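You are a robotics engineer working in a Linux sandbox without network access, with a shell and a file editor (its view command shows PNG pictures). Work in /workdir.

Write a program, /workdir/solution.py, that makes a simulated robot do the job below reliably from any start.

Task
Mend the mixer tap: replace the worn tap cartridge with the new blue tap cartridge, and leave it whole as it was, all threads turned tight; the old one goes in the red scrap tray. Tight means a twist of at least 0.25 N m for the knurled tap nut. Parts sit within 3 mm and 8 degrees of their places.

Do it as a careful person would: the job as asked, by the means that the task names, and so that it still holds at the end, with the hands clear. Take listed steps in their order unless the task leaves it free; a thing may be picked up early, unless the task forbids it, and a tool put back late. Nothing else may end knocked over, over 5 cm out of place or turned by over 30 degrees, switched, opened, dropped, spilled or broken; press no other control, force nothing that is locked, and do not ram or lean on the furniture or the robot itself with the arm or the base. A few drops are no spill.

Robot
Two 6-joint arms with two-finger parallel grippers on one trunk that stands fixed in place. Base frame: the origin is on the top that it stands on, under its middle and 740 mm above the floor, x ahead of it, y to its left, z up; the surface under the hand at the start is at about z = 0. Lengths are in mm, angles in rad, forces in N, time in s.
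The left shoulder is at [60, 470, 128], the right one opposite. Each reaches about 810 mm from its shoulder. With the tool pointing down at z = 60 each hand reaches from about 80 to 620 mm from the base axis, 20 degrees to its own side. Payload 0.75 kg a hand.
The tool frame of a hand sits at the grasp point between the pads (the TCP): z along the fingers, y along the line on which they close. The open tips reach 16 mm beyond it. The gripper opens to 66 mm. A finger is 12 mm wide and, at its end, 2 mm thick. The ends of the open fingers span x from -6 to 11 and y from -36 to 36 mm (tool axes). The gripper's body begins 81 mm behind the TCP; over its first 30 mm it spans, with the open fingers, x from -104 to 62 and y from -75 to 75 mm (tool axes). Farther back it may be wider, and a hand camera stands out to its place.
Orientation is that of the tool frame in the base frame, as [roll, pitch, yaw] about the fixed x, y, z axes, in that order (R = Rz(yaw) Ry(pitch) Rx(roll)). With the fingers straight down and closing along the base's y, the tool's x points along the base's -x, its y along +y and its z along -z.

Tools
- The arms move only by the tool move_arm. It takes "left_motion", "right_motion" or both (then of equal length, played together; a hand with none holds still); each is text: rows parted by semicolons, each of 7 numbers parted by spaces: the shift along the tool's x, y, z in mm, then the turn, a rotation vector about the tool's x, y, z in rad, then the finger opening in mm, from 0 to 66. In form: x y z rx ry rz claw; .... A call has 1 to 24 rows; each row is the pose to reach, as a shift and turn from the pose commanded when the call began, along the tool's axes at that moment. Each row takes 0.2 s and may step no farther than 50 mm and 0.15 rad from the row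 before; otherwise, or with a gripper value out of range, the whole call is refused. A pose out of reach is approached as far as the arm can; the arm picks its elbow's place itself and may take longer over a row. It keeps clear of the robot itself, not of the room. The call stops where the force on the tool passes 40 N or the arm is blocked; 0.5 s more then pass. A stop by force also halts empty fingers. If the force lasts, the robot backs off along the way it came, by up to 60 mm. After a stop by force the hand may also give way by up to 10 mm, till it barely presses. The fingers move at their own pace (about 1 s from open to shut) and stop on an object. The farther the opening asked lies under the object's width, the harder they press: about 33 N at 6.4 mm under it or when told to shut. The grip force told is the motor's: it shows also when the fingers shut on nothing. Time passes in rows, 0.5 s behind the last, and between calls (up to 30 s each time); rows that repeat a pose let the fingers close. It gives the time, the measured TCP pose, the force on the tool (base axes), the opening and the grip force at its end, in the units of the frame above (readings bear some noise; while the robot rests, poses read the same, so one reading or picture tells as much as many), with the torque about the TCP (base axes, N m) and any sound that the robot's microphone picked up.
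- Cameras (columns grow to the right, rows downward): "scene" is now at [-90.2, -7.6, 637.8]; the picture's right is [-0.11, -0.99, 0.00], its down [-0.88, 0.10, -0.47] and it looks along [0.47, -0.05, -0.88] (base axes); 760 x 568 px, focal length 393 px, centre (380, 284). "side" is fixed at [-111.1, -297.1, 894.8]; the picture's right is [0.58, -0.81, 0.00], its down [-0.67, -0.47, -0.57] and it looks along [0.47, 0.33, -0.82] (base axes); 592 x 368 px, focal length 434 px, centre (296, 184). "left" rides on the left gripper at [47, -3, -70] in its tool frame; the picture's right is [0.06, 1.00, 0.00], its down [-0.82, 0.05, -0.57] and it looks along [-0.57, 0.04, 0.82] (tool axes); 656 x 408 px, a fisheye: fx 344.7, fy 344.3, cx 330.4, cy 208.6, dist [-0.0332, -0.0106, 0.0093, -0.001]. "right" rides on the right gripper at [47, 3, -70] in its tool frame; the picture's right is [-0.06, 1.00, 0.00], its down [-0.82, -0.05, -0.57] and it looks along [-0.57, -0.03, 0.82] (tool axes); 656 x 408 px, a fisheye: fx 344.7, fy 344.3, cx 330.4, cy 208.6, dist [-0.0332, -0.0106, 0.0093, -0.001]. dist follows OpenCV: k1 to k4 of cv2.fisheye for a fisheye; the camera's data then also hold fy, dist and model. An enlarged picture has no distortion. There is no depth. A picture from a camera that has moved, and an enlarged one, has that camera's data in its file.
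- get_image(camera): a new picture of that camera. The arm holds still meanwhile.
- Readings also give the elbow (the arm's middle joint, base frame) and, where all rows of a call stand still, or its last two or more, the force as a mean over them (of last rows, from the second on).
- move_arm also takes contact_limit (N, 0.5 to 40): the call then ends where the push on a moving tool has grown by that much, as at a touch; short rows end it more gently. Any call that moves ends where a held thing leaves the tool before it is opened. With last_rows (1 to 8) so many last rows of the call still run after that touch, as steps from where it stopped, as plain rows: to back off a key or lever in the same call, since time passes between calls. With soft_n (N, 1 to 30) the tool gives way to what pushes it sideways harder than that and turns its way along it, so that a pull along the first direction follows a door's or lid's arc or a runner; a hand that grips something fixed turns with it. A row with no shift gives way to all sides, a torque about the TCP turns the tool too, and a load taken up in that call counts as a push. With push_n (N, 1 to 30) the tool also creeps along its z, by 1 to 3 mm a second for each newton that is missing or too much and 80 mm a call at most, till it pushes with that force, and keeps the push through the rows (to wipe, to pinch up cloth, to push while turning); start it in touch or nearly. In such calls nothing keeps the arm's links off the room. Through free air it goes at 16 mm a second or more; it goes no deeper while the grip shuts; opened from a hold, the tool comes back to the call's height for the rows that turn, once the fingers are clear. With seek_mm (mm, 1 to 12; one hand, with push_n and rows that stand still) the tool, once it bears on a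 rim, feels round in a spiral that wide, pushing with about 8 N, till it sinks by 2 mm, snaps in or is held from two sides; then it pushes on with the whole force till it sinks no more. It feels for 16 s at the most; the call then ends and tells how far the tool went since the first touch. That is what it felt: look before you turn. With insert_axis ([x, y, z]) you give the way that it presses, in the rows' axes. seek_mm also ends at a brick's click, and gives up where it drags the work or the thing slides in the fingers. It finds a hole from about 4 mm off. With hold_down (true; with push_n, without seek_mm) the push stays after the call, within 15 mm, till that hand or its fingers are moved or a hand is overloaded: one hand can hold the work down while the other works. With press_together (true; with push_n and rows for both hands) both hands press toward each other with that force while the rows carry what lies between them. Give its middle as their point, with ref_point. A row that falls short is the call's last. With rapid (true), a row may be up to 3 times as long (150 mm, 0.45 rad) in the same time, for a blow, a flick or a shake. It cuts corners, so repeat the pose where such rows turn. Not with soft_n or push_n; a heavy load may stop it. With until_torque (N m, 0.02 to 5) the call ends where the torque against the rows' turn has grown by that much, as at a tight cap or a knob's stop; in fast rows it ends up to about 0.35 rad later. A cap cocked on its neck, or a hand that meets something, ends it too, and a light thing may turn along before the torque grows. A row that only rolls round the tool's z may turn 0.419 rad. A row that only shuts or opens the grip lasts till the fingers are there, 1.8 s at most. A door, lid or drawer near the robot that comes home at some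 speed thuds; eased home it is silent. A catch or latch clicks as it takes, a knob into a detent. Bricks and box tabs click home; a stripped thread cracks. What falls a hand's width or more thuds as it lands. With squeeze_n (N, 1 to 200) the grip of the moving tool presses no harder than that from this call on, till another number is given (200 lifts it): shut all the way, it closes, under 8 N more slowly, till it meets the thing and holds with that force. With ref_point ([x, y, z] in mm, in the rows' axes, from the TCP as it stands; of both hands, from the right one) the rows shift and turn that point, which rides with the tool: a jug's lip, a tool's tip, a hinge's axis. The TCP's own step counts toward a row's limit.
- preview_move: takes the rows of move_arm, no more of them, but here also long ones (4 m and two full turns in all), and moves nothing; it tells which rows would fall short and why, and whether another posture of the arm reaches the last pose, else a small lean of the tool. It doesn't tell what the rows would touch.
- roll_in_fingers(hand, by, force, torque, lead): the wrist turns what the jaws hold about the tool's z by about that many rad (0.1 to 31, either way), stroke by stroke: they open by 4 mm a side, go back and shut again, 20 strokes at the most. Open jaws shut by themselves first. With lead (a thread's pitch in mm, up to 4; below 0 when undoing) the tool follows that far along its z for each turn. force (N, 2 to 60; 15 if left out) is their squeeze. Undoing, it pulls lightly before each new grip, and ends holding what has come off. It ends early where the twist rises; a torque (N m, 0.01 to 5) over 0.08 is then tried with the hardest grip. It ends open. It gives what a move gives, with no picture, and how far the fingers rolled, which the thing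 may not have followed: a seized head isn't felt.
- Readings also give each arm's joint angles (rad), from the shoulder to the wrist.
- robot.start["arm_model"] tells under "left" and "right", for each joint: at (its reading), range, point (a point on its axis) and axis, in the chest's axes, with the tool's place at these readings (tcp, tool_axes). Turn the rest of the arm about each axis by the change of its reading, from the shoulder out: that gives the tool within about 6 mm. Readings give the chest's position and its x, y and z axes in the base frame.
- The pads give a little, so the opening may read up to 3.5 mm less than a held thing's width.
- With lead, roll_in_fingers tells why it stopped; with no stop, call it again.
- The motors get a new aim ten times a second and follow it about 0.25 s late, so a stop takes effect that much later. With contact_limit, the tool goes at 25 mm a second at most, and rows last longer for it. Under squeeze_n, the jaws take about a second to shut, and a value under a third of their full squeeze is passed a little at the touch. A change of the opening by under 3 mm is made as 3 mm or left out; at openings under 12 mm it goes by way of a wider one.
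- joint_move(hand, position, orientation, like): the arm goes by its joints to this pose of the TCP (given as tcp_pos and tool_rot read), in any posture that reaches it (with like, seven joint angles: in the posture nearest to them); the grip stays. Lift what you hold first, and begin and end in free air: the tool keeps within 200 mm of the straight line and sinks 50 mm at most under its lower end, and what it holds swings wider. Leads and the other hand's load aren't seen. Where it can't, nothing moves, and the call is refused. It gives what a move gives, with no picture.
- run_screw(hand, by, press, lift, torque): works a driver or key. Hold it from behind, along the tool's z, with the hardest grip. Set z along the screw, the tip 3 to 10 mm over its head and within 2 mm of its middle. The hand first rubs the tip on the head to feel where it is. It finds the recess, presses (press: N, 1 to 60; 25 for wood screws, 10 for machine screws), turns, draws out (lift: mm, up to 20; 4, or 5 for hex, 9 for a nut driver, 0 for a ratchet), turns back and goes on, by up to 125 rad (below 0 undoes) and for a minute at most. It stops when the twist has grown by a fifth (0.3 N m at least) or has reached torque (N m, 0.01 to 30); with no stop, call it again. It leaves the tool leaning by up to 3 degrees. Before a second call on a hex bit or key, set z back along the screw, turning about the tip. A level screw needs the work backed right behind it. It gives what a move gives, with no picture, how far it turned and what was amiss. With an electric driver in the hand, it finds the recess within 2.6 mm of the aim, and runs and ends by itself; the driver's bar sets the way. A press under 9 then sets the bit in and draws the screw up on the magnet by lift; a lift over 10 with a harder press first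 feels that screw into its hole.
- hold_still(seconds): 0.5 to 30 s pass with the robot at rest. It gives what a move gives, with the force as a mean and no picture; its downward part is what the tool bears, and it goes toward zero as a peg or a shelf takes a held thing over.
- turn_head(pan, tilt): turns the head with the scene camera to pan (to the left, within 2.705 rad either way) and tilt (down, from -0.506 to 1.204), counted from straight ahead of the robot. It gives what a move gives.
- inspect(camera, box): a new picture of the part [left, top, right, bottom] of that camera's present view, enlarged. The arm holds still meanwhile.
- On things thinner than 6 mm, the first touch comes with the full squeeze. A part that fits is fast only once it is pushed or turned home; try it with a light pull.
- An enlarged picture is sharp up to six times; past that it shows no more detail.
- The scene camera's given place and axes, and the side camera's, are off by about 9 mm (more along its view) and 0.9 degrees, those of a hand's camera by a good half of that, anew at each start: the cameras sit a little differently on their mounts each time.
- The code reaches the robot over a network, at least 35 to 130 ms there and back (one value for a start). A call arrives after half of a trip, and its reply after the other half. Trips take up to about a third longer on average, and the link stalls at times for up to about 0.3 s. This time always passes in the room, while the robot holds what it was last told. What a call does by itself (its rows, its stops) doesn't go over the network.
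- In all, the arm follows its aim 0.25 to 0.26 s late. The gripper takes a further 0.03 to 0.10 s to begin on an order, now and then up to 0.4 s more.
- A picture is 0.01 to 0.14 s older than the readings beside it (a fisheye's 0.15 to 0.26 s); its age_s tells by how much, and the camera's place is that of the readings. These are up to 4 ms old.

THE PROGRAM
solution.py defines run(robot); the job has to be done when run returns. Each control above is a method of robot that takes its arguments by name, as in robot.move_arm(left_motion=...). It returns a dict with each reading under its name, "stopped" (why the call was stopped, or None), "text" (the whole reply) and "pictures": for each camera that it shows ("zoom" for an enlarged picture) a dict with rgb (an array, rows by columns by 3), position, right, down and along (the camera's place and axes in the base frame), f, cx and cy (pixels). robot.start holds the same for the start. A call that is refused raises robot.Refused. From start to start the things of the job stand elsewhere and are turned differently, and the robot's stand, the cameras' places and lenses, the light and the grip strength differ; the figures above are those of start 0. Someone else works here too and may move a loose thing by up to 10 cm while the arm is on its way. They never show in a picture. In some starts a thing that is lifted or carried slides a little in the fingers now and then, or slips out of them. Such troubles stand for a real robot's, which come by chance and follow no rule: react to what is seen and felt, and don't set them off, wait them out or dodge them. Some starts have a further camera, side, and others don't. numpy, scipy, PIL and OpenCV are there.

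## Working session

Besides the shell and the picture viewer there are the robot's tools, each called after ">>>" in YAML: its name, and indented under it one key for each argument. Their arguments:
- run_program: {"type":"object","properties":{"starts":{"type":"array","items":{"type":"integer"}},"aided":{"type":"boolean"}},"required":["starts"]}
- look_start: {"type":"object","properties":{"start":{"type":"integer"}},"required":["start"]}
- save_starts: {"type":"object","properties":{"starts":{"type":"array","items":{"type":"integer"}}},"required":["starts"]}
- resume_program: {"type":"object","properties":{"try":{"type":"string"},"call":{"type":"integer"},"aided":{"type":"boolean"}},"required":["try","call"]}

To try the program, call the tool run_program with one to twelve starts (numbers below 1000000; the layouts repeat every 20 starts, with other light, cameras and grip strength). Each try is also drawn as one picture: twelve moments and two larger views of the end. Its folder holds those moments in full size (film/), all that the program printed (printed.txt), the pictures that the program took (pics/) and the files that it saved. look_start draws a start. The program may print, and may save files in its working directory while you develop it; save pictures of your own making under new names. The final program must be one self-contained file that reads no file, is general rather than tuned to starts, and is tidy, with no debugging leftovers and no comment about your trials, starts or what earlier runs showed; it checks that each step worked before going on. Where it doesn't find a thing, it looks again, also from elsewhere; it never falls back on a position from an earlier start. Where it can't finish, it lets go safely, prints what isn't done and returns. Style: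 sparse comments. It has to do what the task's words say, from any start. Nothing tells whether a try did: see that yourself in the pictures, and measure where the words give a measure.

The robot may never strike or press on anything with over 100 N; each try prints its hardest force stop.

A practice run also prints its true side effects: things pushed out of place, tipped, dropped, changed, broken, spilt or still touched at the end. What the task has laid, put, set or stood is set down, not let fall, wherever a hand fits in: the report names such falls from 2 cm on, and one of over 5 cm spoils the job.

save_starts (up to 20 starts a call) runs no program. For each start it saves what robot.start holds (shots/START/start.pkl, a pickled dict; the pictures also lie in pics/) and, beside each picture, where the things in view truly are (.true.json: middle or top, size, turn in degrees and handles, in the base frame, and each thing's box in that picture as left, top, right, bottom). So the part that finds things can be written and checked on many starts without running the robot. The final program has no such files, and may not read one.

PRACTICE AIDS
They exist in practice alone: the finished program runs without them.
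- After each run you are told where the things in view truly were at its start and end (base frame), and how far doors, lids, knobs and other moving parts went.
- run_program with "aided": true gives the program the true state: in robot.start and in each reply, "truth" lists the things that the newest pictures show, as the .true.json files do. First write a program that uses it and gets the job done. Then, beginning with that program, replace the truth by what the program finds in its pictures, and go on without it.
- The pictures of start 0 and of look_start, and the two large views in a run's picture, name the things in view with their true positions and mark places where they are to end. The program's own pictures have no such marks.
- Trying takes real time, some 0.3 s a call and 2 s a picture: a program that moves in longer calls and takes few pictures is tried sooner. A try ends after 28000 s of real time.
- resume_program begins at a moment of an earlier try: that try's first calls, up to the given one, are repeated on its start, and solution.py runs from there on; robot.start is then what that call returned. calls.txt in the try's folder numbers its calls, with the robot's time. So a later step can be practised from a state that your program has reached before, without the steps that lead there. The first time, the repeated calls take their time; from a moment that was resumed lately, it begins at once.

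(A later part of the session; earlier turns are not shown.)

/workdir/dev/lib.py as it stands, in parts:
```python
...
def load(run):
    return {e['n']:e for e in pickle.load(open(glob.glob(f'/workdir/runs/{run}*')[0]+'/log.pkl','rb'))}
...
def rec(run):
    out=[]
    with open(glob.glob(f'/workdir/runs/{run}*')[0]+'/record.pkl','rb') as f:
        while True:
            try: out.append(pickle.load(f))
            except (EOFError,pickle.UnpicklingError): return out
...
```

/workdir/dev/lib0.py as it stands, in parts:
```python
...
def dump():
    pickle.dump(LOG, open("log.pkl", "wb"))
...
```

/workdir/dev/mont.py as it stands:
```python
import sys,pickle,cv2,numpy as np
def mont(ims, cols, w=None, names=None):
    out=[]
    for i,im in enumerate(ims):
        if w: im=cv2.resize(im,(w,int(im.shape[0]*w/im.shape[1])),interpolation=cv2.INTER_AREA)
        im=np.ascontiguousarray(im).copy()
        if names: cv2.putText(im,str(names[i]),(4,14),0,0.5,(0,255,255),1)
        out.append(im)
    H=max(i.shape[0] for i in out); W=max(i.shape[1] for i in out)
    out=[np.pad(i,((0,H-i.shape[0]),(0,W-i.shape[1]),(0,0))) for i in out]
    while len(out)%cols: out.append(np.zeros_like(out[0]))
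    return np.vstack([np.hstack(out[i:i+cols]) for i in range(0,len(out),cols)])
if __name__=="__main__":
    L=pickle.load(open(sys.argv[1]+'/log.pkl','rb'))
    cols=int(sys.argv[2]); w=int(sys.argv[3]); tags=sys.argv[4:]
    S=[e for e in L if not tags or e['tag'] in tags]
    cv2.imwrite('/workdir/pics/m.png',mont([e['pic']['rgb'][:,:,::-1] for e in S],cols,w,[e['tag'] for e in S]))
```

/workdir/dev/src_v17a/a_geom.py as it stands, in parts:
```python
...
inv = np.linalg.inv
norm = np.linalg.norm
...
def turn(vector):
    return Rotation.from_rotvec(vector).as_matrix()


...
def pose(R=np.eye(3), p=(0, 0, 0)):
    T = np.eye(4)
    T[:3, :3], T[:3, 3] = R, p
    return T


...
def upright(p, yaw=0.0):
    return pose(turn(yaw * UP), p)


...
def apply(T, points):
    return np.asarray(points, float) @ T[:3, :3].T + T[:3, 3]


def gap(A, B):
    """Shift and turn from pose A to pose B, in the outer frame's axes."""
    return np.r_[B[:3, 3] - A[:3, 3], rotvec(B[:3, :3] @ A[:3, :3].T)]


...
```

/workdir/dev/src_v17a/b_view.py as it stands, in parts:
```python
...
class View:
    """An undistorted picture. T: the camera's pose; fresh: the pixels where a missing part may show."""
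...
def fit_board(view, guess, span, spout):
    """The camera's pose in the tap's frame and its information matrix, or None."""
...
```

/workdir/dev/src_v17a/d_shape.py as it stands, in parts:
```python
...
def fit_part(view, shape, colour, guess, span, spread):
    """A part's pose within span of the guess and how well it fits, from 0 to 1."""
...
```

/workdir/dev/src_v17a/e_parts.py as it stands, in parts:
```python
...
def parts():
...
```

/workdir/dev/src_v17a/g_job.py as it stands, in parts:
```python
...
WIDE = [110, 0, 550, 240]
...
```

```bash
cd /workdir && for s in 152 154 156 158; do echo == $s; grep -v "^  #\|sight\|turned\|twists" runs/057_start$s/log.txt | awk '/PUT ON blue/{f=1} f' | cut -c1-175 | grep -B7 -A7 "! stuck" | grep -v "^--" | head -50; done
```

```text
== 152
   on table nut [362.8 -332.2 0.8 | -0.4 -0.6 -0.3] 0.82 TRUE c=359 -335 14 foot=0 yaw=-76 tilt=0
   in hand nut [0.5 -0.1 0.2 | -0.2 -0.1 0.0] 0.85 at [108.1 -283.2 21.0 | 0.9 0.0 0.2] TRUE c=104 -286 34 foot=19 yaw=-76 tilt=2 [0.85]
   in hand nut [0.5 -0.1 0.1 | -0.2 -0.0 -0.0] 0.78 at [1.6 -1.3 207.8 | -1.1 0.1 -0.2] TRUE c=0 -1 222 foot=208 yaw=-77 tilt=1 [0.78]
   in hand nut [0.4 -0.0 0.2 | 0.0 -0.2 -0.0] 0.67 at [-0.8 0.2 137.2 | 0.3 0.1 0.4] TRUE c=-1 1 151 foot=137 yaw=-76 tilt=0 [0.67]
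   lined up [-0.4 -0.3 14.3 | 0.1 0.1 0.2]
   pressed [0.9 1.1 7.3 | -0.1 -0.4 0.2] [-0.7 -1.7  7.4]
   in hand nut [0.1 -0.1 0.3 | 0.4 -0.0 -0.0] 0.59 at [0.7 1.4 123.8 | 0.3 -0.2 0.4] TRUE c=1 1 138 foot=124 yaw=-76 tilt=0 [0.59]
! stuck [0.7 1.4 6.8 | 0.3 -0.2 0.4]
   in hand nut [0.3 -0.0 0.1 | 0.2 -0.1 -0.0] 0.6 at [-0.1 -1.3 132.2 | 0.2 0.8 -0.2] TRUE c=0 -1 146 foot=132 yaw=-77 tilt=1 [0.6]
   in hand nut [0.4 -0.0 0.1 | 0.1 -0.1 -0.0] 0.67 at [-0.2 -0.3 134.2 | -0.0 0.5 -0.1] TRUE c=0 0 149 foot=135 yaw=-76 tilt=1 [0.67]
   lined up [-0.2 -0.3 17.2 | -0.0 0.5 -0.1]
   sunk [0.9 2.0 11.1 | -0.5 -0.7 -0.2] [1.6 3.1 6. ]
   pressed [0.6 1.6 5.1 | -0.9 -1.8 -1.0] [-0.7 -2.7  4.9]
   in hand nut [-0.2 -0.1 1.1 | 1.3 1.0 0.1] 0.64 at [0.1 1.9 123.8 | 0.2 -0.7 -0.6] TRUE c=0 2 138 foot=124 yaw=-77 tilt=0 [0.64]
! stuck [0.1 1.9 6.8 | 0.2 -0.7 -0.6]
   in hand nut [0.0 -0.2 1.0 | 1.0 1.3 0.1] 0.64 at [-0.4 -0.8 134.4 | 0.2 0.6 -0.3] TRUE c=-1 -1 148 foot=134 yaw=-77 tilt=1 [0.64]
   in hand nut [-0.0 -0.2 1.0 | 1.1 1.4 0.1] 0.65 at [-0.4 -0.8 134.5 | 0.3 0.7 -0.3] TRUE c=-1 -1 148 foot=134 yaw=-77 tilt=1 [0.65]
   lined up [0.1 0.1 17.9 | 0.2 0.4 -0.1]
   sunk [0.7 0.8 5.9 | -0.2 -0.3 -0.0] [-0.7 -2.6  3.9]
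   pressed [1.1 -0.1 3.8 | -0.5 -0.3 -0.1] [-0.8 -1.7  8.2]
   in hand nut [-0.6 -0.3 1.2 | 1.9 1.7 0.1] 0.64 at [0.2 0.1 121.1 | 0.3 -0.1 0.0] TRUE c=0 0 135 foot=121 yaw=-76 tilt=0 [0.64]
   fast nut
== 154
   on table ring [121.8 -141.9 -0.3 | -0.3 0.2 -0.5] 0.88 TRUE c=120 -145 5 foot=0 yaw=1 tilt=0
   in hand ring [-3.3 -0.1 0.7 | -0.1 -0.1 0.0] 0.83 at [-227.5 6.4 21.4 | -0.5 1.2 -0.1] TRUE c=-228 7 27 foot=22 yaw=0 tilt=1 [0.83]
   in hand ring [-3.4 -0.1 0.8 | 3.1 -0.2 -0.0] 0.69 at [-3.5 1.0 209.1 | 3.4 -1.2 0.3] TRUE c=-4 1 214 foot=209 yaw=1 tilt=1 [0.69]
   in hand ring [-3.7 -0.1 1.1 | 3.9 -0.3 -0.0] 0.73 at [-0.0 0.3 163.2 | 0.7 0.1 -0.2] TRUE c=0 0 168 foot=163 yaw=0 tilt=3 [0.73]
   lined up [-0.4 0.5 13.7 | -0.1 -0.2 0.0]
   pressed [0.8 1.3 8.4 | -0.9 -1.0 0.1] [1.6 2.2 6.2]
   in hand ring [-3.5 -0.1 1.0 | 0.5 -0.3 -0.0] 0.84 at [0.7 1.6 152.2 | -4.3 -1.1 0.1] TRUE c=0 1 157 foot=151 yaw=1 tilt=5 [0.84]
! stuck [0.7 1.6 8.2 | -4.3 -1.1 0.1]
   in hand ring [-3.5 -0.1 0.9 | 0.7 -0.2 -0.0] 0.83 at [-1.0 -1.8 166.7 | -0.2 0.2 -0.0] TRUE c=-1 -2 172 foot=167 yaw=1 tilt=1 [0.83]
   in hand ring [-3.6 -0.1 1.1 | 0.9 -0.3 -0.0] 0.87 at [0.9 0.9 161.5 | 0.2 -0.4 0.1] TRUE c=0 0 166 foot=162 yaw=0 tilt=0 [0.87]
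   lined up [0.3 -0.1 12.9 | -0.1 0.1 0.0]
   sunk [0.4 0.4 -0.0 | -0.6 -0.4 0.0] [0.8 0.1 7.7]
   pressed [0.4 0.4 -0.0 | -0.6 -0.4 0.0] [ 0.2 -0.2  6.3]
   in hand ring [-3.5 -0.1 0.8 | 0.8 -0.3 -0.0] 0.78 at [0.2 0.1 143.5 | -0.6 -0.3 -0.2] TRUE c=0 0 149 foot=144 yaw=0 tilt=1 [0.78]
   fast ring
== 156
   on table ring [100.6 -201.9 0.0 | -0.4 -0.1 -0.9] 0.91 TRUE c=101 -204 5 foot=0 yaw=-1 tilt=0
   in hand ring [-0.1 -0.1 -1.0 | -0.5 0.0 0.0] 0.86 at [-149.1 -157.2 22.1 | -0.4 1.4 -0.1] TRUE c=-150 -157 27 foot=22 yaw=-1 tilt=1 [0.86]
   in hand ring [-0.1 -0.1 -0.9 | 0.0 0.1 0.0] 0.77 at [-2.2 -1.8 211.6 | 0.5 -0.3 -0.3] TRUE c=-3 -2 216 foot=212 yaw=-1 tilt=1 [0.77]
   in hand ring [-0.3 -0.1 -0.8 | 0.1 0.1 0.0] 0.85 at [-0.8 0.5 161.6 | 0.3 0.3 0.0] TRUE c=-1 1 166 foot=162 yaw=0 tilt=0 [0.85]
   lined up [-0.3 -0.2 15.9 | -0.1 -0.2 -0.4]
   pressed [0.3 1.4 8.1 | -0.3 -0.7 -0.5] [0.8 1.2 6.1]
   in hand ring [-0.3 -0.1 -0.7 | 0.0 0.1 0.0] 0.82 at [0.2 1.6 152.1 | -0.4 -0.8 -0.5] TRUE c=0 2 157 foot=152 yaw=-1 tilt=1 [0.82]
! stuck [0.2 1.6 8.1 | -0.4 -0.8 -0.5]
   in hand ring [-0.3 -0.1 -0.8 | 0.1 0.1 0.0] 0.86 at [-1.7 -1.5 162.7 | 0.1 0.3 -0.1] TRUE c=-2 -2 168 foot=163 yaw=-1 tilt=0 [0.86]
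   in hand ring [-0.3 -0.1 -0.9 | 0.1 0.1 0.0] 0.85 at [0.4 -0.4 157.6 | 0.3 0.3 -0.2] TRUE c=0 0 163 foot=158 yaw=-1 tilt=0 [0.85]
   lined up [0.4 -0.4 13.6 | 0.3 0.3 -0.2]
   sunk [0.4 0.3 0.4 | -0.0 -0.3 -0.2] [3.  5.4 6.3]
   pressed [0.4 0.3 0.5 | -0.0 -0.4 -0.2] [2.3 3.6 3.3]
   in hand ring [-0.2 -0.1 -2.3 | -0.2 0.1 0.0] 0.78 at [0.4 0.3 143.5 | -0.4 -0.4 -0.2] TRUE c=0 0 149 foot=144 yaw=0 tilt=1 [0.78]
   fast ring
   on table lever [109.1 -143.6 0.4 | 0.3 0.2 -1.6] 0.67 TRUE c=73 -144 7 foot=-13 yaw=0 tilt=11
   in hand lever [-0.4 0.0 0.1 | -2.4 -0.2 -0.5] 0.61 at [-141.1 -99.3 25.0 | -12.8 2.2 -0.7] TRUE c=-178 -97 28 foot=8 yaw=-1 tilt=11 [0.61]
   in hand lever [-0.8 0.1 -0.5 | -1.1 -0.2 -0.4] 0.64 at [-1.0 -0.6 211.4 | 1.5 -0.9 -0.1] TRUE c=-35 -1 223 foot=210 yaw=0 tilt=2 [0.64]
   in hand lever [-0.8 0.1 -0.5 | -1.1 -0.3 -0.4] 0.66 at [0.0 0.5 189.5 | -0.0 0.3 0.1] TRUE c=-35 1 200 foot=189 yaw=0 tilt=1 [0.66]
   lined up [0.1 -0.5 17.5 | -0.1 -0.1 0.2]
   pressed [0.4 1.0 12.4 | -1.2 -3.0 0.0] [-1.8 -1.9 18.8]
   in hand lever [-0.8 0.1 -0.4 | -1.2 -0.3 -0.4] 0.65 at [0.5 1.1 179.6 | -1.3 -3.1 -0.0] TRUE c=-34 1 189 foot=178 yaw=0 tilt=3 [0.65]
! stuck [0.5 1.1 12.6 | -1.3 -3.1 -0.0]
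   in hand lever [-0.9 0.2 -0.3 | -1.1 -0.3 -0.3] 0.58 at [-0.7 0.1 176.7 | 0.7 0.9 0.3] TRUE c=-35 0 187 foot=176 yaw=0 tilt=2 [0.58]
   in hand lever [-0.6 0.2 -1.0 | 0.8 -0.4 -0.5] 0.69 at [0.1 -0.6 187.4 | 1.6 -0.1 -0.2] TRUE c=-35 0 198 foot=188 yaw=0 tilt=0 [0.69]
   lined up [-0.2 -0.1 16.9 | -0.2 0.3 -0.1]
   sunk [0.2 0.1 1.5 | -0.9 -1.1 -0.0] [2.6 6.2 6.3]
   pressed [0.6 0.2 -0.7 | -1.7 -3.0 -0.4] [-0.2  1.2 19.4]
   in hand lever [-1.2 0.3 0.1 | 2.9 -0.0 -0.4] 0.68 at [0.2 0.3 167.5 | 0.4 -2.7 -0.1] TRUE c=-34 0 178 foot=167 yaw=0 tilt=0 [0.68]
   fast lever
== 158
   on table ring [171.7 -243.9 -0.2 | -0.2 -0.2 -0.8] 0.91 TRUE c=173 -243 5 foot=0 yaw=0 tilt=0
   in hand ring [0.0 -0.2 1.0 | -0.5 -0.2 0.0] 0.89 at [-74.2 -195.7 22.4 | -0.2 0.4 -0.3] TRUE c=-75 -194 27 foot=23 yaw=-1 tilt=0 [0.89]
   in hand ring [-0.0 -0.2 1.0 | -0.1 -0.2 0.0] 0.83 at [-0.1 -0.0 211.6 | -0.1 -0.4 0.1] TRUE c=0 0 217 foot=212 yaw=0 tilt=1 [0.83]
   in hand ring [-0.1 -0.2 1.0 | -0.1 -0.3 0.0] 0.88 at [-0.6 0.6 163.6 | -0.1 -0.4 0.1] TRUE c=-1 0 168 foot=163 yaw=0 tilt=0 [0.88]
   lined up [0.1 0.2 13.2 | 0.2 -0.0 0.4]
   pressed [0.7 1.7 8.6 | -0.1 -0.5 0.3] [ 0.9  0.4 12. ]
   in hand ring [-0.1 -0.2 1.1 | 0.0 -0.3 0.0] 0.79 at [0.6 1.2 152.1 | 0.1 -0.5 0.3] TRUE c=1 1 157 foot=152 yaw=0 tilt=1 [0.79]
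! stuck [0.6 1.2 8.1 | 0.1 -0.5 0.3]
   in hand ring [-0.1 -0.2 1.0 | -0.0 -0.4 0.0] 0.83 at [0.7 -1.6 158.0 | 0.1 0.3 -0.1] TRUE c=1 -2 163 foot=158 yaw=0 tilt=0 [0.83]
   in hand ring [-0.1 -0.2 1.1 | -0.0 -0.4 0.0] 0.85 at [1.1 -0.8 162.4 | 0.0 0.2 -0.3] TRUE c=1 -1 168 foot=164 yaw=-1 tilt=0 [0.85]
   lined up [-0.4 0.1 10.8 | 0.2 -0.1 0.0]
   sunk [-0.1 0.2 -1.2 | -0.1 -0.4 0.1] [1.4 2.2 3.8]
   pressed [-0.1 0.2 -1.2 | -0.1 -0.5 0.1] [1.7 2.4 4.7]
   in hand ring [-0.1 -0.2 1.1 | -0.2 -0.4 0.0] 0.76 at [-0.3 0.7 143.9 | -0.2 -0.4 -0.0] TRUE c=0 1 149 foot=144 yaw=0 tilt=1 [0.76]
   fast ring
   on table dome [312.6 -200.3 -1.1 | 0.1 0.2 -0.2] 0.78 TRUE c=313 -199 31 foot=0 yaw=0 tilt=0
   in hand dome [0.7 -0.2 2.0 | -0.2 0.0 -0.0] 0.69 at [61.3 -151.8 17.6 | 1.4 1.3 0.3] TRUE c=62 -151 48 foot=17 yaw=0 tilt=2 [0.69]
   in hand dome [0.7 -0.2 2.0 | -0.1 0.0 -0.0] 0.77 at [-1.0 -2.7 214.7 | -1.0 -0.8 -0.0] TRUE c=-2 -3 246 foot=214 yaw=0 tilt=1 [0.77]
   in hand dome [0.8 -0.2 2.0 | -0.2 -0.0 -0.0] 0.72 at [0.1 0.3 153.6 | -0.1 0.1 0.2] TRUE c=0 0 183 foot=152 yaw=0 tilt=0 [0.72]
   lined up [1.1 -0.5 46.6 | -0.1 0.1 -0.3]
   pressed [3.5 2.6 44.2 | -0.6 -0.9 -0.4] [1.3 0.9 8.2]
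   in hand dome [-0.7 -0.5 2.2 | 2.2 0.6 0.1] 0.69 at [1.8 2.4 143.7 | 1.8 -0.4 -0.2] TRUE c=3 2 174 foot=143 yaw=0 tilt=2 [0.69]
! stuck [1.8 2.4 43.7 | 1.8 -0.4 -0.2]
   in hand dome [-0.8 -0.5 2.2 | 2.2 0.6 0.1] 0.67 at [-2.3 -2.6 148.1 | 1.3 1.5 0.1] TRUE c=-2 -2 179 foot=147 yaw=0 tilt=2 [0.67]
   in hand dome [-0.7 -0.6 2.2 | 2.2 0.6 0.1] 0.69 at [0.5 1.2 148.6 | -0.1 0.0 0.2] TRUE c=0 1 181 foot=151 yaw=0 tilt=0 [0.69]
   lined up [-0.5 -0.7 45.4 | -0.0 -0.3 -0.0]
   sunk [0.9 -0.2 -1.1 | -0.7 -1.3 0.1] [-0.8 -0.2 -1.4]
   pressed [1.1 0.0 -1.3 | -0.8 -1.6 0.2] [-0.4 -0.3  3.7]
   in hand dome [-1.0 -0.7 2.3 | 2.8 0.8 0.1] 0.7 at [0.7 0.2 100.8 | -0.3 -1.6 0.2] TRUE c=0 -1 131 foot=100 yaw=0 tilt=2 [0.7]
   fast dome
   on table lever [138.8 -184.7 0.9 | -0.5 0.9 -0.3] 0.6 TRUE c=102 -184 7 foot=-13 yaw=0 tilt=11
   in hand lever [1.2 0.1 -0.3 | 2.1 0.1 0.4] 0.58 at [-104.7 -134.9 27.5 | -9.6 1.8 0.6] TRUE c=-144 -134 32 foot=12 yaw=0 tilt=11 [0.58]
   in hand lever [0.9 0.1 -0.3 | 2.4 -0.2 0.2] 0.61 at [-2.8 -0.1 211.2 | -0.1 -1.0 -0.2] TRUE c=-39 0 222 foot=210 yaw=0 tilt=2 [0.61]
   in hand lever [0.9 0.2 -0.3 | 2.4 -0.5 0.2] 0.56 at [0.2 -0.2 187.1 | 0.1 -0.1 -0.3] TRUE c=-37 1 198 foot=186 yaw=-1 tilt=2 [0.56]
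   lined up [-0.2 -0.4 17.3 | -0.0 -0.2 -0.1]
   pressed [0.4 0.4 11.1 | -1.4 -2.7 0.3] [ 0.5 -1.  19.1]
   in hand lever [1.3 0.2 -0.5 | 1.6 -0.5 0.1] 0.59 at [0.5 1.4 178.5 | -2.3 -3.0 0.2] TRUE c=-37 1 188 foot=174 yaw=0 tilt=5 [0.59]
! stuck [0.5 1.4 11.5 | -2.3 -3.0 0.2]
   in hand lever [0.9 0.2 -0.4 | 2.5 -0.7 0.1] 0.58 at [-1.3 -1.4 178.6 | 1.2 1.0 0.5] TRUE c=-38 -1 190 foot=179 yaw=0 tilt=1 [0.58]
   in hand lever [1.0 0.3 -0.3 | 2.2 -0.8 0.2] 0.57 at [-0.6 -0.4 186.0 | -0.1 -0.1 0.3] TRUE c=-36 -1 197 foot=185 yaw=0 tilt=2 [0.57]
   lined up [-0.2 -1.4 18.3 | -0.1 0.1 0.1]
   sunk [0.1 -0.8 11.5 | -0.3 -0.5 0.2] [ 1.6  3.3 13.3]
   pressed [1.1 0.8 -1.9 | -1.2 -3.0 0.5] [-0.6 -1.9 19.1]
   in hand lever [0.3 0.2 1.7 | 3.1 -0.4 0.2] 0.49 at [1.1 -0.1 167.4 | -0.5 -2.5 0.2] TRUE c=-34 0 178 foot=167 yaw=0 tilt=0 [0.49, 0.4, 0.36]
   fast lever
```

```bash
cd /workdir && cat > dev/y8.py <<'EOF'
exec(open('/workdir/dev/lib.py').read())
say=lambda *a:None
out=[]
for d in sorted(glob.glob('/workdir/runs/05[367]*')):
    R=rec(d.split('/')[-1]); L=open(d+'/log.txt').read().split('\n')
    first=[e for e in R[1:] if e['name']=='inspect' and e['kw'].get('camera')=='left' and e['kw']['box']==WIDE]
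    al=[e for e in R[1:] if e['name']=='inspect' and e['kw'].get('camera')=='right' and e['kw']['box']==WIDE][0]
    item=dict(d=d,al=(al['reply']['pictures']['zoom'],al['T'],al['mount'],al['tap']))
    if first:
        e=first[0]; k=[i for i,l in enumerate(L) if l.startswith(f"  #{e['n']} pic")][0]
        down=[l for l in L[:k] if l.startswith('   down')][-1]
        item.update(left=(e['reply']['pictures']['zoom'],e['T'],e['mount']),down=down,seen=L[k+1])
    out.append(item); del R
pickle.dump(out,open('/workdir/dev/first.pkl','wb'))
for i in out:
    if 'left' in i: print(i['d'][-3:],i['down'][:48],i['seen'][:90])
EOF
python dev/y8.py; grep -h aligned runs/*/log.txt | cut -c1-50
```

```text
305    down [132.1 57.9 -3.4 | 0.0 -0.6 -0.9]     on table worn cartridge [129.7 52.8 -0.6 | -1.3 1.6 -1.0] 0.77 
325    down [133.5 49.0 -3.0 | -0.2 -0.5 0.6]     on table worn cartridge [133.2 41.8 -0.4 | -1.6 2.1 -0.9] 0.85 
330    down [132.7 49.7 0.7 | -0.1 -0.3 -0.5]     on table worn cartridge [149.8 65.2 -2.1 | -4.2 -2.0 -6.2] 0.81 
331    down [128.6 61.6 -0.8 | 0.1 -0.2 -0.1]     on table worn cartridge [119.8 63.0 3.2 | 1.2 1.7 1.0] 0.75 
332    down [128.4 61.7 -1.3 | 0.1 -0.3 -0.5]     on table worn cartridge [137.1 74.9 1.1 | -0.7 -1.6 0.5] 0.83 
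333    down [131.8 48.8 -2.1 | 0.0 -0.2 -0.4]     on table worn cartridge [131.7 54.0 -1.2 | -2.1 -0.5 1.3] 0.79 
334    down [139.1 13.3 -1.0 | -0.0 -0.2 -0.1]     on table worn cartridge [136.4 13.7 -2.8 | 0.1 -0.9 -0.1] 0.79 
335    down [132.4 57.6 -2.1 | 0.1 -0.2 -0.3]     on table worn cartridge [139.0 59.9 0.8 | -1.0 -0.7 -0.2] 0.84 
336    down [127.7 61.0 -1.0 | 0.2 -0.3 1.4]     on table worn cartridge [134.9 59.9 1.9 | -3.3 -0.7 -3.0] 0.76 
337    down [128.3 60.5 -0.0 | 0.1 -0.5 -0.3]     on table worn cartridge [150.2 76.7 2.1 | -3.8 -3.6 -6.2] 0.81 
338    down [127.8 60.4 0.3 | 0.2 -0.4 -1.1]     on table worn cartridge [120.0 51.1 1.5 | 2.1 1.3 0.8] 0.82 
339    down [128.0 61.1 -0.8 | 0.3 -0.3 0.6]     on table worn cartridge [110.4 53.5 6.1 | 3.7 2.6 2.1] 0.76 
140    down [139.4 13.4 -1.9 | 0.3 -0.5 0.9] TRUE c=    on table worn cartridge [132.7 13.3 2.5 | -0.2 0.9 0.0] 0.81 TRUE c=136 18 40 foot=0 ya
141    down [360.9 -338.8 -0.2 | -0.2 -0.3 0.1] TRUE    on table worn cartridge [192.1 -51.2 -5.2 | -2.8 1.1 177.8] 0.62 TRUE c=195 -48 40 foot
142    down [130.8 52.0 -3.8 | 0.2 -0.4 -1.3] TRUE c    on table worn cartridge [134.0 63.9 0.6 | -1.8 -1.0 0.6] 0.82 TRUE c=123 54 40 foot=0 y
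143    down [128.8 61.8 -1.1 | 0.1 -0.7 0.1] TRUE c=    on table worn cartridge [128.9 52.0 1.0 | 2.0 1.8 1.5] 0.84 TRUE c=128 65 40 foot=0 yaw
144    down [344.7 -344.2 -0.7 | -0.3 0.0 -0.5] TRUE    on table worn cartridge [136.8 52.5 1.3 | 0.0 -1.5 91.4] 0.68 TRUE c=133 86 14 foot=-9 
145    down [127.9 60.5 -3.2 | 0.2 -0.0 -0.5] TRUE c    on table worn cartridge [130.0 55.3 0.0 | -1.6 1.6 -1.0] 0.82 TRUE c=126 66 40 foot=0 y
146    down [324.1 -415.1 1.6 | 0.0 0.1 -0.6] TRUE c   #301 t=400.2 l 15 [-162.67  313.18  -38.76    0.01    0.01   -0.01   66.  ]  p=[277.6, 4
147    down [403.8 -352.3 1.1 | -0.1 0.1 0.1] TRUE c    on table worn cartridge [160.9 52.1 -0.5 | 1.3 -1.8 125.5] 0.7 TRUE c=137 80 17 foot=-6
146    down [132.6 57.9 -0.5 | -0.0 -0.4 -0.9] TRUE     on table worn cartridge [136.2 77.8 -0.8 | 1.7 -2.5 3.2] 0.78 TRUE c=134 59 40 foot=0 y
148    down [129.4 62.0 -0.4 | 0.1 -0.5 -0.4] TRUE c    on table worn cartridge [136.7 70.9 1.0 | -1.7 -2.1 2.5] 0.82 TRUE c=124 61 40 foot=0 y
149    down [127.9 60.8 -2.7 | 0.1 -0.2 -0.2] TRUE c    on table worn cartridge [135.8 64.1 -1.4 | -2.2 -1.0 -6.2] 0.8 TRUE c=122 62 40 foot=0 
150    down [132.0 54.5 -2.3 | 0.0 -0.5 0.2] TRUE c=    on table worn cartridge [144.5 68.9 -1.4 | -3.7 -2.4 -5.7] 0.84 TRUE c=127 53 40 foot=0
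151    down [126.7 61.4 -1.3 | -0.1 -0.3 0.3] TRUE c    on table worn cartridge [119.3 62.6 3.0 | 1.9 1.3 2.1] 0.85 TRUE c=124 65 40 foot=0 yaw
152    down [128.6 61.0 -1.2 | 0.1 -0.2 -0.2] TRUE c    on table worn cartridge [134.5 72.1 1.6 | -0.8 -1.3 0.2] 0.85 TRUE c=125 64 40 foot=0 y
153    down [132.2 49.1 0.1 | 0.2 -0.4 0.3] TRUE c=1    on table worn cartridge [131.8 53.6 0.2 | -2.2 0.1 1.1] 0.8 TRUE c=125 46 40 foot=0 yaw
154    down [139.6 13.9 -1.0 | 0.2 -0.0 -0.8] TRUE c    on table worn cartridge [139.4 16.0 -3.7 | -0.6 -0.4 -0.5] 0.83 TRUE c=134 12 40 foot=0
155    down [132.4 59.4 -2.8 | 0.0 -0.4 0.6] TRUE c=    on table worn cartridge [135.9 56.5 1.3 | -1.4 -1.2 -1.4] 0.83 TRUE c=126 58 40 foot=0 
156    down [127.3 60.2 -1.7 | 0.1 -0.3 -0.8] TRUE c    on table worn cartridge [134.6 60.7 1.3 | -3.7 -0.4 -3.0] 0.74 TRUE c=122 59 40 foot=0 
157    down [128.1 59.2 0.6 | -0.0 -0.8 -0.8] TRUE c    on table worn cartridge [145.8 76.3 1.8 | -4.0 -3.7 -5.3] 0.83 TRUE c=125 59 40 foot=0 
158    down [128.6 63.9 -0.2 | -0.0 -0.9 -0.5] TRUE     on table worn cartridge [117.8 57.9 1.0 | 1.9 1.3 1.1] 0.83 TRUE c=125 63 40 foot=0 yaw
   aligned [4.16 0.95 0.  ] -15 0 [346.5 -147.8 0.
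   aligned [ 4.1  -8.63  0.  ] -15 0 [305.8 -107.7
   aligned [ 0.54 -5.83  0.  ] -15 0 [201.8 -99.6 
   aligned [-9.89  0.31  0.  ] -15 0 [252.6 -50.3 
   aligned [ 0.97  4.17 -0.  ] -15 0 [246.9 -46.3 
   aligned [10.24 -7.21  0.  ] -15 0 [199.5 -109.9
   aligned [ 1.22 -7.42  0.  ] -15 0 [348.6 -151.4
   aligned [-17.39 -12.1   -0.  ] -15 0 [199.9 -93
   aligned [-6.72  3.58  0.  ] -15 0 [254.9 -54.3 
   aligned [-0.65  2.36  0.  ] -15 0 [252.4 -52.3 
   aligned [-9.63  7.63  0.  ] -15 0 [249.9 -52.5 
   aligned [-9.14  8.53  0.  ] -15 0 [250.2 -55.3 
   aligned [ 1.41 -8.24  0.  ] -15 0 [346.9 -148.5
   aligned [-3.14  5.5  -0.  ] -15 0 [193.8 -96.8 
   aligned [-4.45 -4.83  0.  ] -15 0 [253.5 -52.3 
   aligned [ 5.84 -1.15  0.  ] -15 0 [250.3 -52.5 
   aligned [-2.62  6.4   0.  ] -15 0 [246.4 -53.8 
   aligned [-9.91  7.13  0.  ] -15 0 [248.3 -53.9 
   aligned [-2.04 -5.45  0.  ] -15 0 [349.6 -146.5
   aligned [-0.03 -9.53  0.  ] -15 0 [305.8 -106.1
   aligned [ 0.26 -0.81 -0.  ] -15 0 [197.3 -103.4
   aligned [-9.61 12.2  -0.  ] -15 0 [242.0 -44.9 
   aligned [-0.84 -6.36  0.  ] -15 0 [253.1 -49.7 
   aligned [-1.85  5.14  0.  ] -15 0 [249.3 -152.7
   aligned [-9.61 12.2  -0.  ] -15 0 [242.0 -44.9 
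   aligned [-9.61 12.2  -0.  ] -15 0 [242.0 -44.9 
   aligned [ 0.46 -3.52  0.  ] -15 0 [196.7 -100.5
   aligned [-0.1  -2.58 -0.  ] -15 0 [205.5 -100.7
   aligned [ 0.2  -1.27 -0.  ] -15 0 [253.5 -51.6 
   aligned [ 0.29  4.01 -0.  ] -15 0 [249.7 -44.6 
   aligned [ 0.26 -3.21  0.  ] -15 0 [203.1 -100.3
   aligned [ 5.42 -1.07  0.  ] -15 0 [247.3 -49.0 
   aligned [-3.72  0.07 -0.  ] -15 0 [247.2 -44.6 
   aligned [11.25  8.14  0.  ] -15 0 [198.6 -114.1
   aligned [ 5.88 -6.62  0.  ] -15 0 [346.4 -151.5
   aligned [-8.41 -1.93 -0.  ] -15 0 [196.1 -94.7 
   aligned [ 6.06 -6.5   0.  ] -15 0 [249.1 -49.3 
   aligned [ 2.66 -0.93  0.  ] -15 0 [252.4 -49.4 
   aligned [-0.1  -2.58 -0.  ] -15 0 [205.5 -100.7
   aligned [-4.54  3.74 -0.  ] -15 0 [241.8 -43.3 
   aligned [-5.26 -1.72  0.  ] -15 0 [249.6 -150.6
   aligned [ 3.88 14.8   0.  ] -15 0 [200.8 -105.3
   aligned [-1.8  -3.03  0.  ] -15 0 [249.4 -48.0 
   aligned [-6.55  0.77 -0.  ] -15 0 [249.9 -44.8 
   aligned [ 4.34 -2.51  0.  ] -15 0 [201.5 -108.7
   aligned [-13.39 -11.84   0.  ] -15 0 [353.7 -15
   aligned [-11.79  -5.5   -0.  ] -15 0 [196.1 -92
   aligned [-6.43 -4.72 -0.  ] -15 0 [252.1 -51.8 
   aligned [0.87 7.3  0.  ] -15 0 [251.7 -51.0 0.0
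   aligned [-8.7  -9.97  0.  ] -15 0 [247.2 -47.8 
   aligned [ 5.36 -2.46  0.  ] -15 0 [244.6 -53.0 
   aligned [ 2.53  8.98 -0.  ] -15 0 [238.4 -43.1 
   aligned [-9.29  6.33  0.  ] -15 0 [251.6 -150.2
   aligned [-5.04 -1.72  0.  ] -15 0 [249.8 -150.5
   aligned [-9.53  6.74  0.  ] -15 0 [251.3 -149.9
   aligned [ 4.7  10.64  0.  ] -15 0 [199.4 -106.3
   aligned [-5.79 -3.03  0.  ] -15 0 [250.8 -50.6 
   aligned [ 0.54 15.43 -0.  ] -15 0 [246.3 -51.6 
   aligned [  1.74 -12.97   0.  ] -15 0 [199.6 -10
   aligned [-5.3  -3.25  0.  ] -15 0 [351.4 -149.9
   aligned [ 5.85 10.18 -0.  ] -15 0 [192.3 -99.5 
   aligned [ 2.69 -3.58  0.  ] -15 0 [252.1 -49.6 
   aligned [-0.44  3.85  0.  ] -15 0 [251.4 -51.8 
   aligned [  7.51 -10.33   0.  ] -15 0 [244.5 -48
   aligned [-1.9  -0.79  0.  ] -15 0 [247.3 -51.3 
   aligned [ 5.67 -6.74 -0.  ] -15 0 [249.5 -42.2 
   aligned [-6.7   6.81 -0.  ] -15 0 [195.7 -99.3 
   aligned [-7.85  2.45  0.  ] -15 0 [350.2 -150.7
   aligned [-4.82  1.68  0.  ] -15 0 [308.2 -110.3
   aligned [-13.1    9.92  -0.  ] -15 0 [200.1 -10
   aligned [-0.82 14.34 -0.  ] -15 0 [239.4 -44.5 
   aligned [10.95 -0.55  0.  ] -15 0 [250.1 -52.6 
   aligned [-2.45 -2.05  0.  ] -15 0 [247.4 -149.9
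   aligned [ 3.44 -4.35 -0.  ] -15 0 [201.2 -103.4
   aligned [  2.7  -10.67  -0.  ] -15 0 [202.3 -98
   aligned [ 1.93 -1.35  0.  ] -15 0 [199.7 -100.4
   aligned [  7.14 -11.44  -0.  ] -15 0 [249.9 -49
   aligned [ 3.43  6.   -0.  ] -15 0 [250.2 -47.4 
   aligned [-3.32 -1.9   0.  ] -15 0 [202.1 -104.6
   aligned [-1.05 -1.91  0.  ] -15 0 [248.1 -49.4 
   aligned [-10.5  16.4  -0. ] -15 0 [250.1 -51.0 
   aligned [-2.85 -4.31  0.  ] -15 0 [201.6 -109.6
   aligned [-2.49 -4.26  0.  ] -15 0 [349.3 -152.7
   aligned [-14.01   0.32  -0.  ] -15 0 [198.0 -94
   aligned [ 3.06 -5.77  0.  ] -15 0 [250.8 -51.8 
   aligned [-12.83  -1.79   0.  ] -15 0 [254.5 -52
   aligned [-1.17  0.71  0.  ] -15 0 [247.4 -52.3 
```

```bash
cd /workdir && cat > dev/y9.py <<'EOF'
exec(open('/workdir/dev/lib.py').read())
say=lambda *a:None
import re
items=pickle.load(open('/workdir/dev/first.pkl','rb')); rng=np.random.default_rng(1)
worn=parts()[0]
okL=nL=okB=nB=0
for i in items:
    s=i['d'][-3:]
    p,T,M,tap=i['al']; v=View(p); g=inv(tap)@T@M; base=fit_board(v,g,13,True); r=[]
    for k in range(3):
        d=rng.normal(size=6)*[10,10,6,.035,.035,.035]; G=pose(turn(d[3:])@g[:3,:3],g[:3,3]+d[:3])
        f=fit_board(v,G,13,True); e=None if f is None else norm(gap(f[0],base[0])[:3]); nB+=1; okB+=e is not None and e<2
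        if e is None or e>2: r.append(('board',e,d[:3],np.degrees(d[3:])))
    if 'left' in i and s not in('141','144','147') and 'on table' in i['seen']:
        p,T,M=i['left']; v=View(p); x=[float(a) for a in re.findall(r'-?[\d.]+',i['down'])[:6]]
        guess=upright([x[0],x[1],0],np.radians(x[5]))
        def go(T):
            v.T=T@M; X,q=fit_part(v,worn.sides[0],worn.colour,guess,(40,40,7,.05,.05,.01),(20,20,20,.05,.05,1)); return inv(T)@X,q
        B,q0=go(T)
        for k in range(3):
            d=rng.normal(size=6)*[9,9,6,.03,.03,.03]; X,q=go(pose(turn(d[3:])@T[:3,:3],T[:3,3]+d[:3]))
            e=norm(apply(X,[0,0,70])-apply(B,[0,0,70])); nL+=1; okL+=q>.4 and e<5
            if q<.4 or e>5: r.append(('left',round(e,1),round(q,2),d[:3],np.degrees(d[3:])))
    if r: print(s,*r,sep='\n   ',flush=True)
print(okB,nB,okL,nL)
EOF
time python dev/y9.py
```

```text
339
   ('left', np.float64(6.0), np.float64(0.34), array([ 9.06, -5.5 ,  1.72]), array([ 0.73,  2.54, -0.87]))
158
   ('left', np.float64(5.7), np.float64(0.54), array([ 1.36,  5.81, -4.77]), array([-0.87,  2.72,  0.31]))
96 96 82 84
real	4m57.457s
user	4m49.588s
sys	0m16.878s
```

```bash
cd /workdir && for f in $(grep -l "out of reach \[" runs/*/log.txt); do echo == $f; grep -v "^  #" $f | grep -B4 "is out of reach \[" | head -8 | cut -c1-200; grep "   down" $f | cut -c1-100; done
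```

```text
== runs/048_start127/log.txt
search nut [157.92 150.95  20.  ] 0.04 -0.01 -0.01 -0.01 [136.5 174.3 4.0 | 0.0 0.0 -0.2] TRUE c=357 -330 14 foot=0 yaw=-87 tilt=180
search nut [ 141.2  -118.27   20.  ] 0.04 -0.01 -0.01 -0.01 [145.5 -108.4 18.0 | 0.0 0.0 -0.3] TRUE c=357 -330 14 foot=0 yaw=-87 tilt=180
search nut [ 141.2  -118.27   20.  ] 0.15 -0.05 0.35 0.08 [157.3 -151.1 18.0 | -28.5 -0.8 177.1] TRUE c=357 -330 14 foot=0 yaw=-87 tilt=180
search nut [128.53 200.53  20.  ] 0.04 -0.01 -0.01 -0.01 [130.6 183.6 4.0 | 0.0 0.0 -0.2] TRUE c=357 -330 14 foot=0 yaw=-87 tilt=180
! RECOVER nut the nut is out of reach [72.3 -308.2 297.1 | -0.9 0.8 -179.9]
   down [236.6 -267.4 1.1 | 0.1 -0.0 0.1] TRUE c=202 -268 7 foot=-13 yaw=0 tilt=11
   down [312.2 -307.2 0.9 | 0.0 0.0 -0.1] TRUE c=313 -306 31 foot=0 yaw=-1 tilt=0
   down [55.5 -176.3 -1.5 | 0.2 -0.1 -0.3] TRUE c=55 -178 5 foot=0 yaw=-1 tilt=0
== runs/048_start134/log.txt
search nut [ 274.96 -209.78   20.  ] 0.15 0.15 0.28 0.14 [259.5 -183.1 5.7 | 6.6 -7.0 -15.6] TRUE c=261 -146 113 foot=79 yaw=-10 tilt=90
search nut [299.74 101.44  20.  ] 0.04 -0.01 -0.01 -0.01 [281.7 128.6 4.0 | 0.0 0.0 -0.5] TRUE c=261 -146 113 foot=79 yaw=-10 tilt=90
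search nut [ 282.25 -171.1    20.  ] 0.04 -0.01 -0.21 -0.01 [280.6 -167.0 18.0 | 0.0 0.0 -0.6] TRUE c=261 -146 113 foot=79 yaw=-10 tilt=90
search nut [ 282.25 -171.1    20.  ] 0.15 -0.05 0.23 0.05 [296.2 -182.9 13.3 | -12.4 0.7 141.7] TRUE c=261 -146 113 foot=79 yaw=-10 tilt=90
! RECOVER nut the nut is out of reach [-66.6 -257.4 296.1 | -0.4 -0.3 -179.6]
--
search nut [ 275.38 -210.56   20.  ] 0.15 0.17 0.31 0.15 [259.8 -186.0 5.3 | 6.8 -4.9 -13.3] TRUE c=261 -146 113 foot=79 yaw=-10 tilt=90
search nut [300.56  99.41  20.  ] 0.04 -0.01 -0.01 -0.01 [279.9 124.8 4.0 | 0.0 0.0 -0.5] TRUE c=261 -146 113 foot=79 yaw=-10 tilt=90
   down [280.6 -308.1 -1.1 | -0.1 0.2 -0.6] TRUE c=246 -308 7 foot=-13 yaw=0 tilt=11
   down [192.3 -74.8 0.4 | 0.3 0.0 -0.5] TRUE c=191 -76 31 foot=0 yaw=0 tilt=0
   down [327.6 -379.9 -0.7 | -0.1 0.2 -0.4] TRUE c=331 -381 5 foot=0 yaw=0 tilt=0
   down [111.7 -148.7 0.6 | 0.1 0.0 -0.6] TRUE c=110 -151 14 foot=0 yaw=-55 tilt=1
   down [140.4 17.4 -0.7 | 0.1 -0.4 -0.6] TRUE c=135 15 40 foot=0 yaw=0 tilt=1
   down [310.6 191.6 5.3 | -0.0 0.1 -0.7] TRUE c=301 192 44 foot=4 yaw=0 tilt=1
   down [229.5 -247.3 -0.2 | -0.2 -0.1 -0.5] TRUE c=228 -248 40 foot=0 yaw=1 tilt=1
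== runs/048_start136/log.txt
search worn cartridge [113.86  -7.48  20.  ] 0.04 0.29 0.30 [171.4 6.2 0.0 | 0.0 0.0 -171.5] TRUE c=132 -1 15 foot=-5 yaw=9 tilt=90
search worn cartridge [179.28 -62.45  20.  ] 0.04 -0.01 0.22 [180.0 -131.7 18.0 | 0.0 0.0 89.1] TRUE c=132 -1 15 foot=-5 yaw=9 tilt=90
search worn cartridge [179.28 -62.45  20.  ] 0.15 -0.05 0.15 [196.2 -124.8 16.4 | -25.9 -10.0 94.5] TRUE c=132 -1 15 foot=-5 yaw=9 tilt=90
search worn cartridge [140.24   0.88  20.  ] 0.04 0.21 0.48 [178.6 5.0 0.0 | 0.0 0.0 -170.6] TRUE c=132 -1 15 foot=-5 yaw=9 tilt=90
! RECOVER worn cartridge the worn cartridge is out of reach [24.5 -359.1 296.4 | -0.4 0.7 179.4]
--
search worn cartridge [129.47   3.25  20.  ] 0.04 -0.21 0.25 [169.6 8.6 0.0 | 0.0 0.0 -172.5] TRUE c=132 -1 15 foot=-5 yaw=9 tilt=90
search worn cartridge [104.01  -7.53  20.  ] 0.04 -0.21 0.23 [169.5 8.6 0.0 | 0.0 0.0 -172.2] TRUE c=132 -1 15 foot=-5 yaw=9 tilt=90
   down [107.8 -144.2 -0.3 | 0.4 -0.0 0.8] TRUE c=71 -142 8 foot=-10 yaw=0 tilt=8
   down [180.6 -203.2 -0.3 | -0.2 -0.0 1.2] TRUE c=179 -202 31 foot=0 yaw=1 tilt=0
   down [104.0 -207.8 -1.1 | 0.0 -0.2 0.6] TRUE c=102 -206 5 foot=0 yaw=0 tilt=0
   down [304.8 -355.7 0.2 | 0.0 -0.0 0.8] TRUE c=304 -356 14 foot=0 yaw=-80 tilt=1
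   down [264.6 120.4 4.7 | -0.5 0.1 45.1] TRUE c=297 151 15 foot=-2 yaw=147 tilt=92
   down [168.6 98.1 8.1 | 0.2 0.1 -44.5] TRUE c=186 106 41 foot=-1 yaw=-172 tilt=3
   down [207.7 291.4 7.7 | 0.3 0.2 0.9] TRUE c=211 288 45 foot=4 yaw=2 tilt=3
== runs/056_start143/log.txt
search blue cartridge [197.21 260.74  20.  ] 0.02 0.00 0.00 [179.0 280.4 4.0 | 0.0 0.0 -121.7] TRUE c=134 -156 16 foot=-4 yaw=-161 tilt=90
search blue cartridge [ 153.57 -148.81   20.  ] 0.02 0.13 0.43 [172.2 -145.2 0.0 | 0.0 0.0 -160.3] TRUE c=134 -156 16 foot=-4 yaw=-161 tilt=90
search blue cartridge [ 153.57 -148.81   20.  ] 0.15 0.10 0.31 [170.1 -133.3 14.1 | -1.3 -28.3 -154.8] TRUE c=134 -156 16 foot=-4 yaw=-161 tilt=90
search blue cartridge [178.33 204.8   20.  ] 0.02 0.00 0.00 [143.8 211.2 0.0 | 0.0 0.0 -149.0] TRUE c=134 -156 16 foot=-4 yaw=-161 tilt=90
! RECOVER blue cartridge the blue cartridge is out of reach [40.1 -366.9 293.3 | -0.6 0.3 179.9]
--
search blue cartridge [ 179.67 -275.59   20.  ] 0.02 0.00 0.00 [179.3 -281.8 0.0 | 0.0 0.0 -163.3] TRUE c=134 -156 16 foot=-4 yaw=-161 tilt=90
search blue cartridge [  90.44 -274.4    20.  ] 0.02 0.00 0.00 [83.0 -262.0 0.0 | 0.0 0.0 -140.0] TRUE c=134 -156 16 foot=-4 yaw=-161 tilt=90
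   down [108.8 -150.3 -0.2 | -0.2 0.0 0.5] TRUE c=70 -143 7 foot=-13 yaw=1 tilt=11
   down [181.6 -203.5 -0.0 | -0.1 0.0 -0.1] TRUE c=178 -199 31 foot=0 yaw=1 tilt=0
   down [341.1 -464.7 1.0 | -0.2 -0.2 0.0] TRUE c=331 -467 5 foot=0 yaw=1 tilt=2
   down [211.0 -308.3 0.9 | -0.0 -0.2 0.1] TRUE c=205 -305 14 foot=0 yaw=-79 tilt=1
   down [128.8 61.8 -1.1 | 0.1 -0.7 0.1] TRUE c=128 65 40 foot=0 yaw=0 tilt=0
   down [200.2 296.0 3.0 | 0.0 -0.1 -0.0] TRUE c=198 300 44 foot=4 yaw=-1 tilt=1
```

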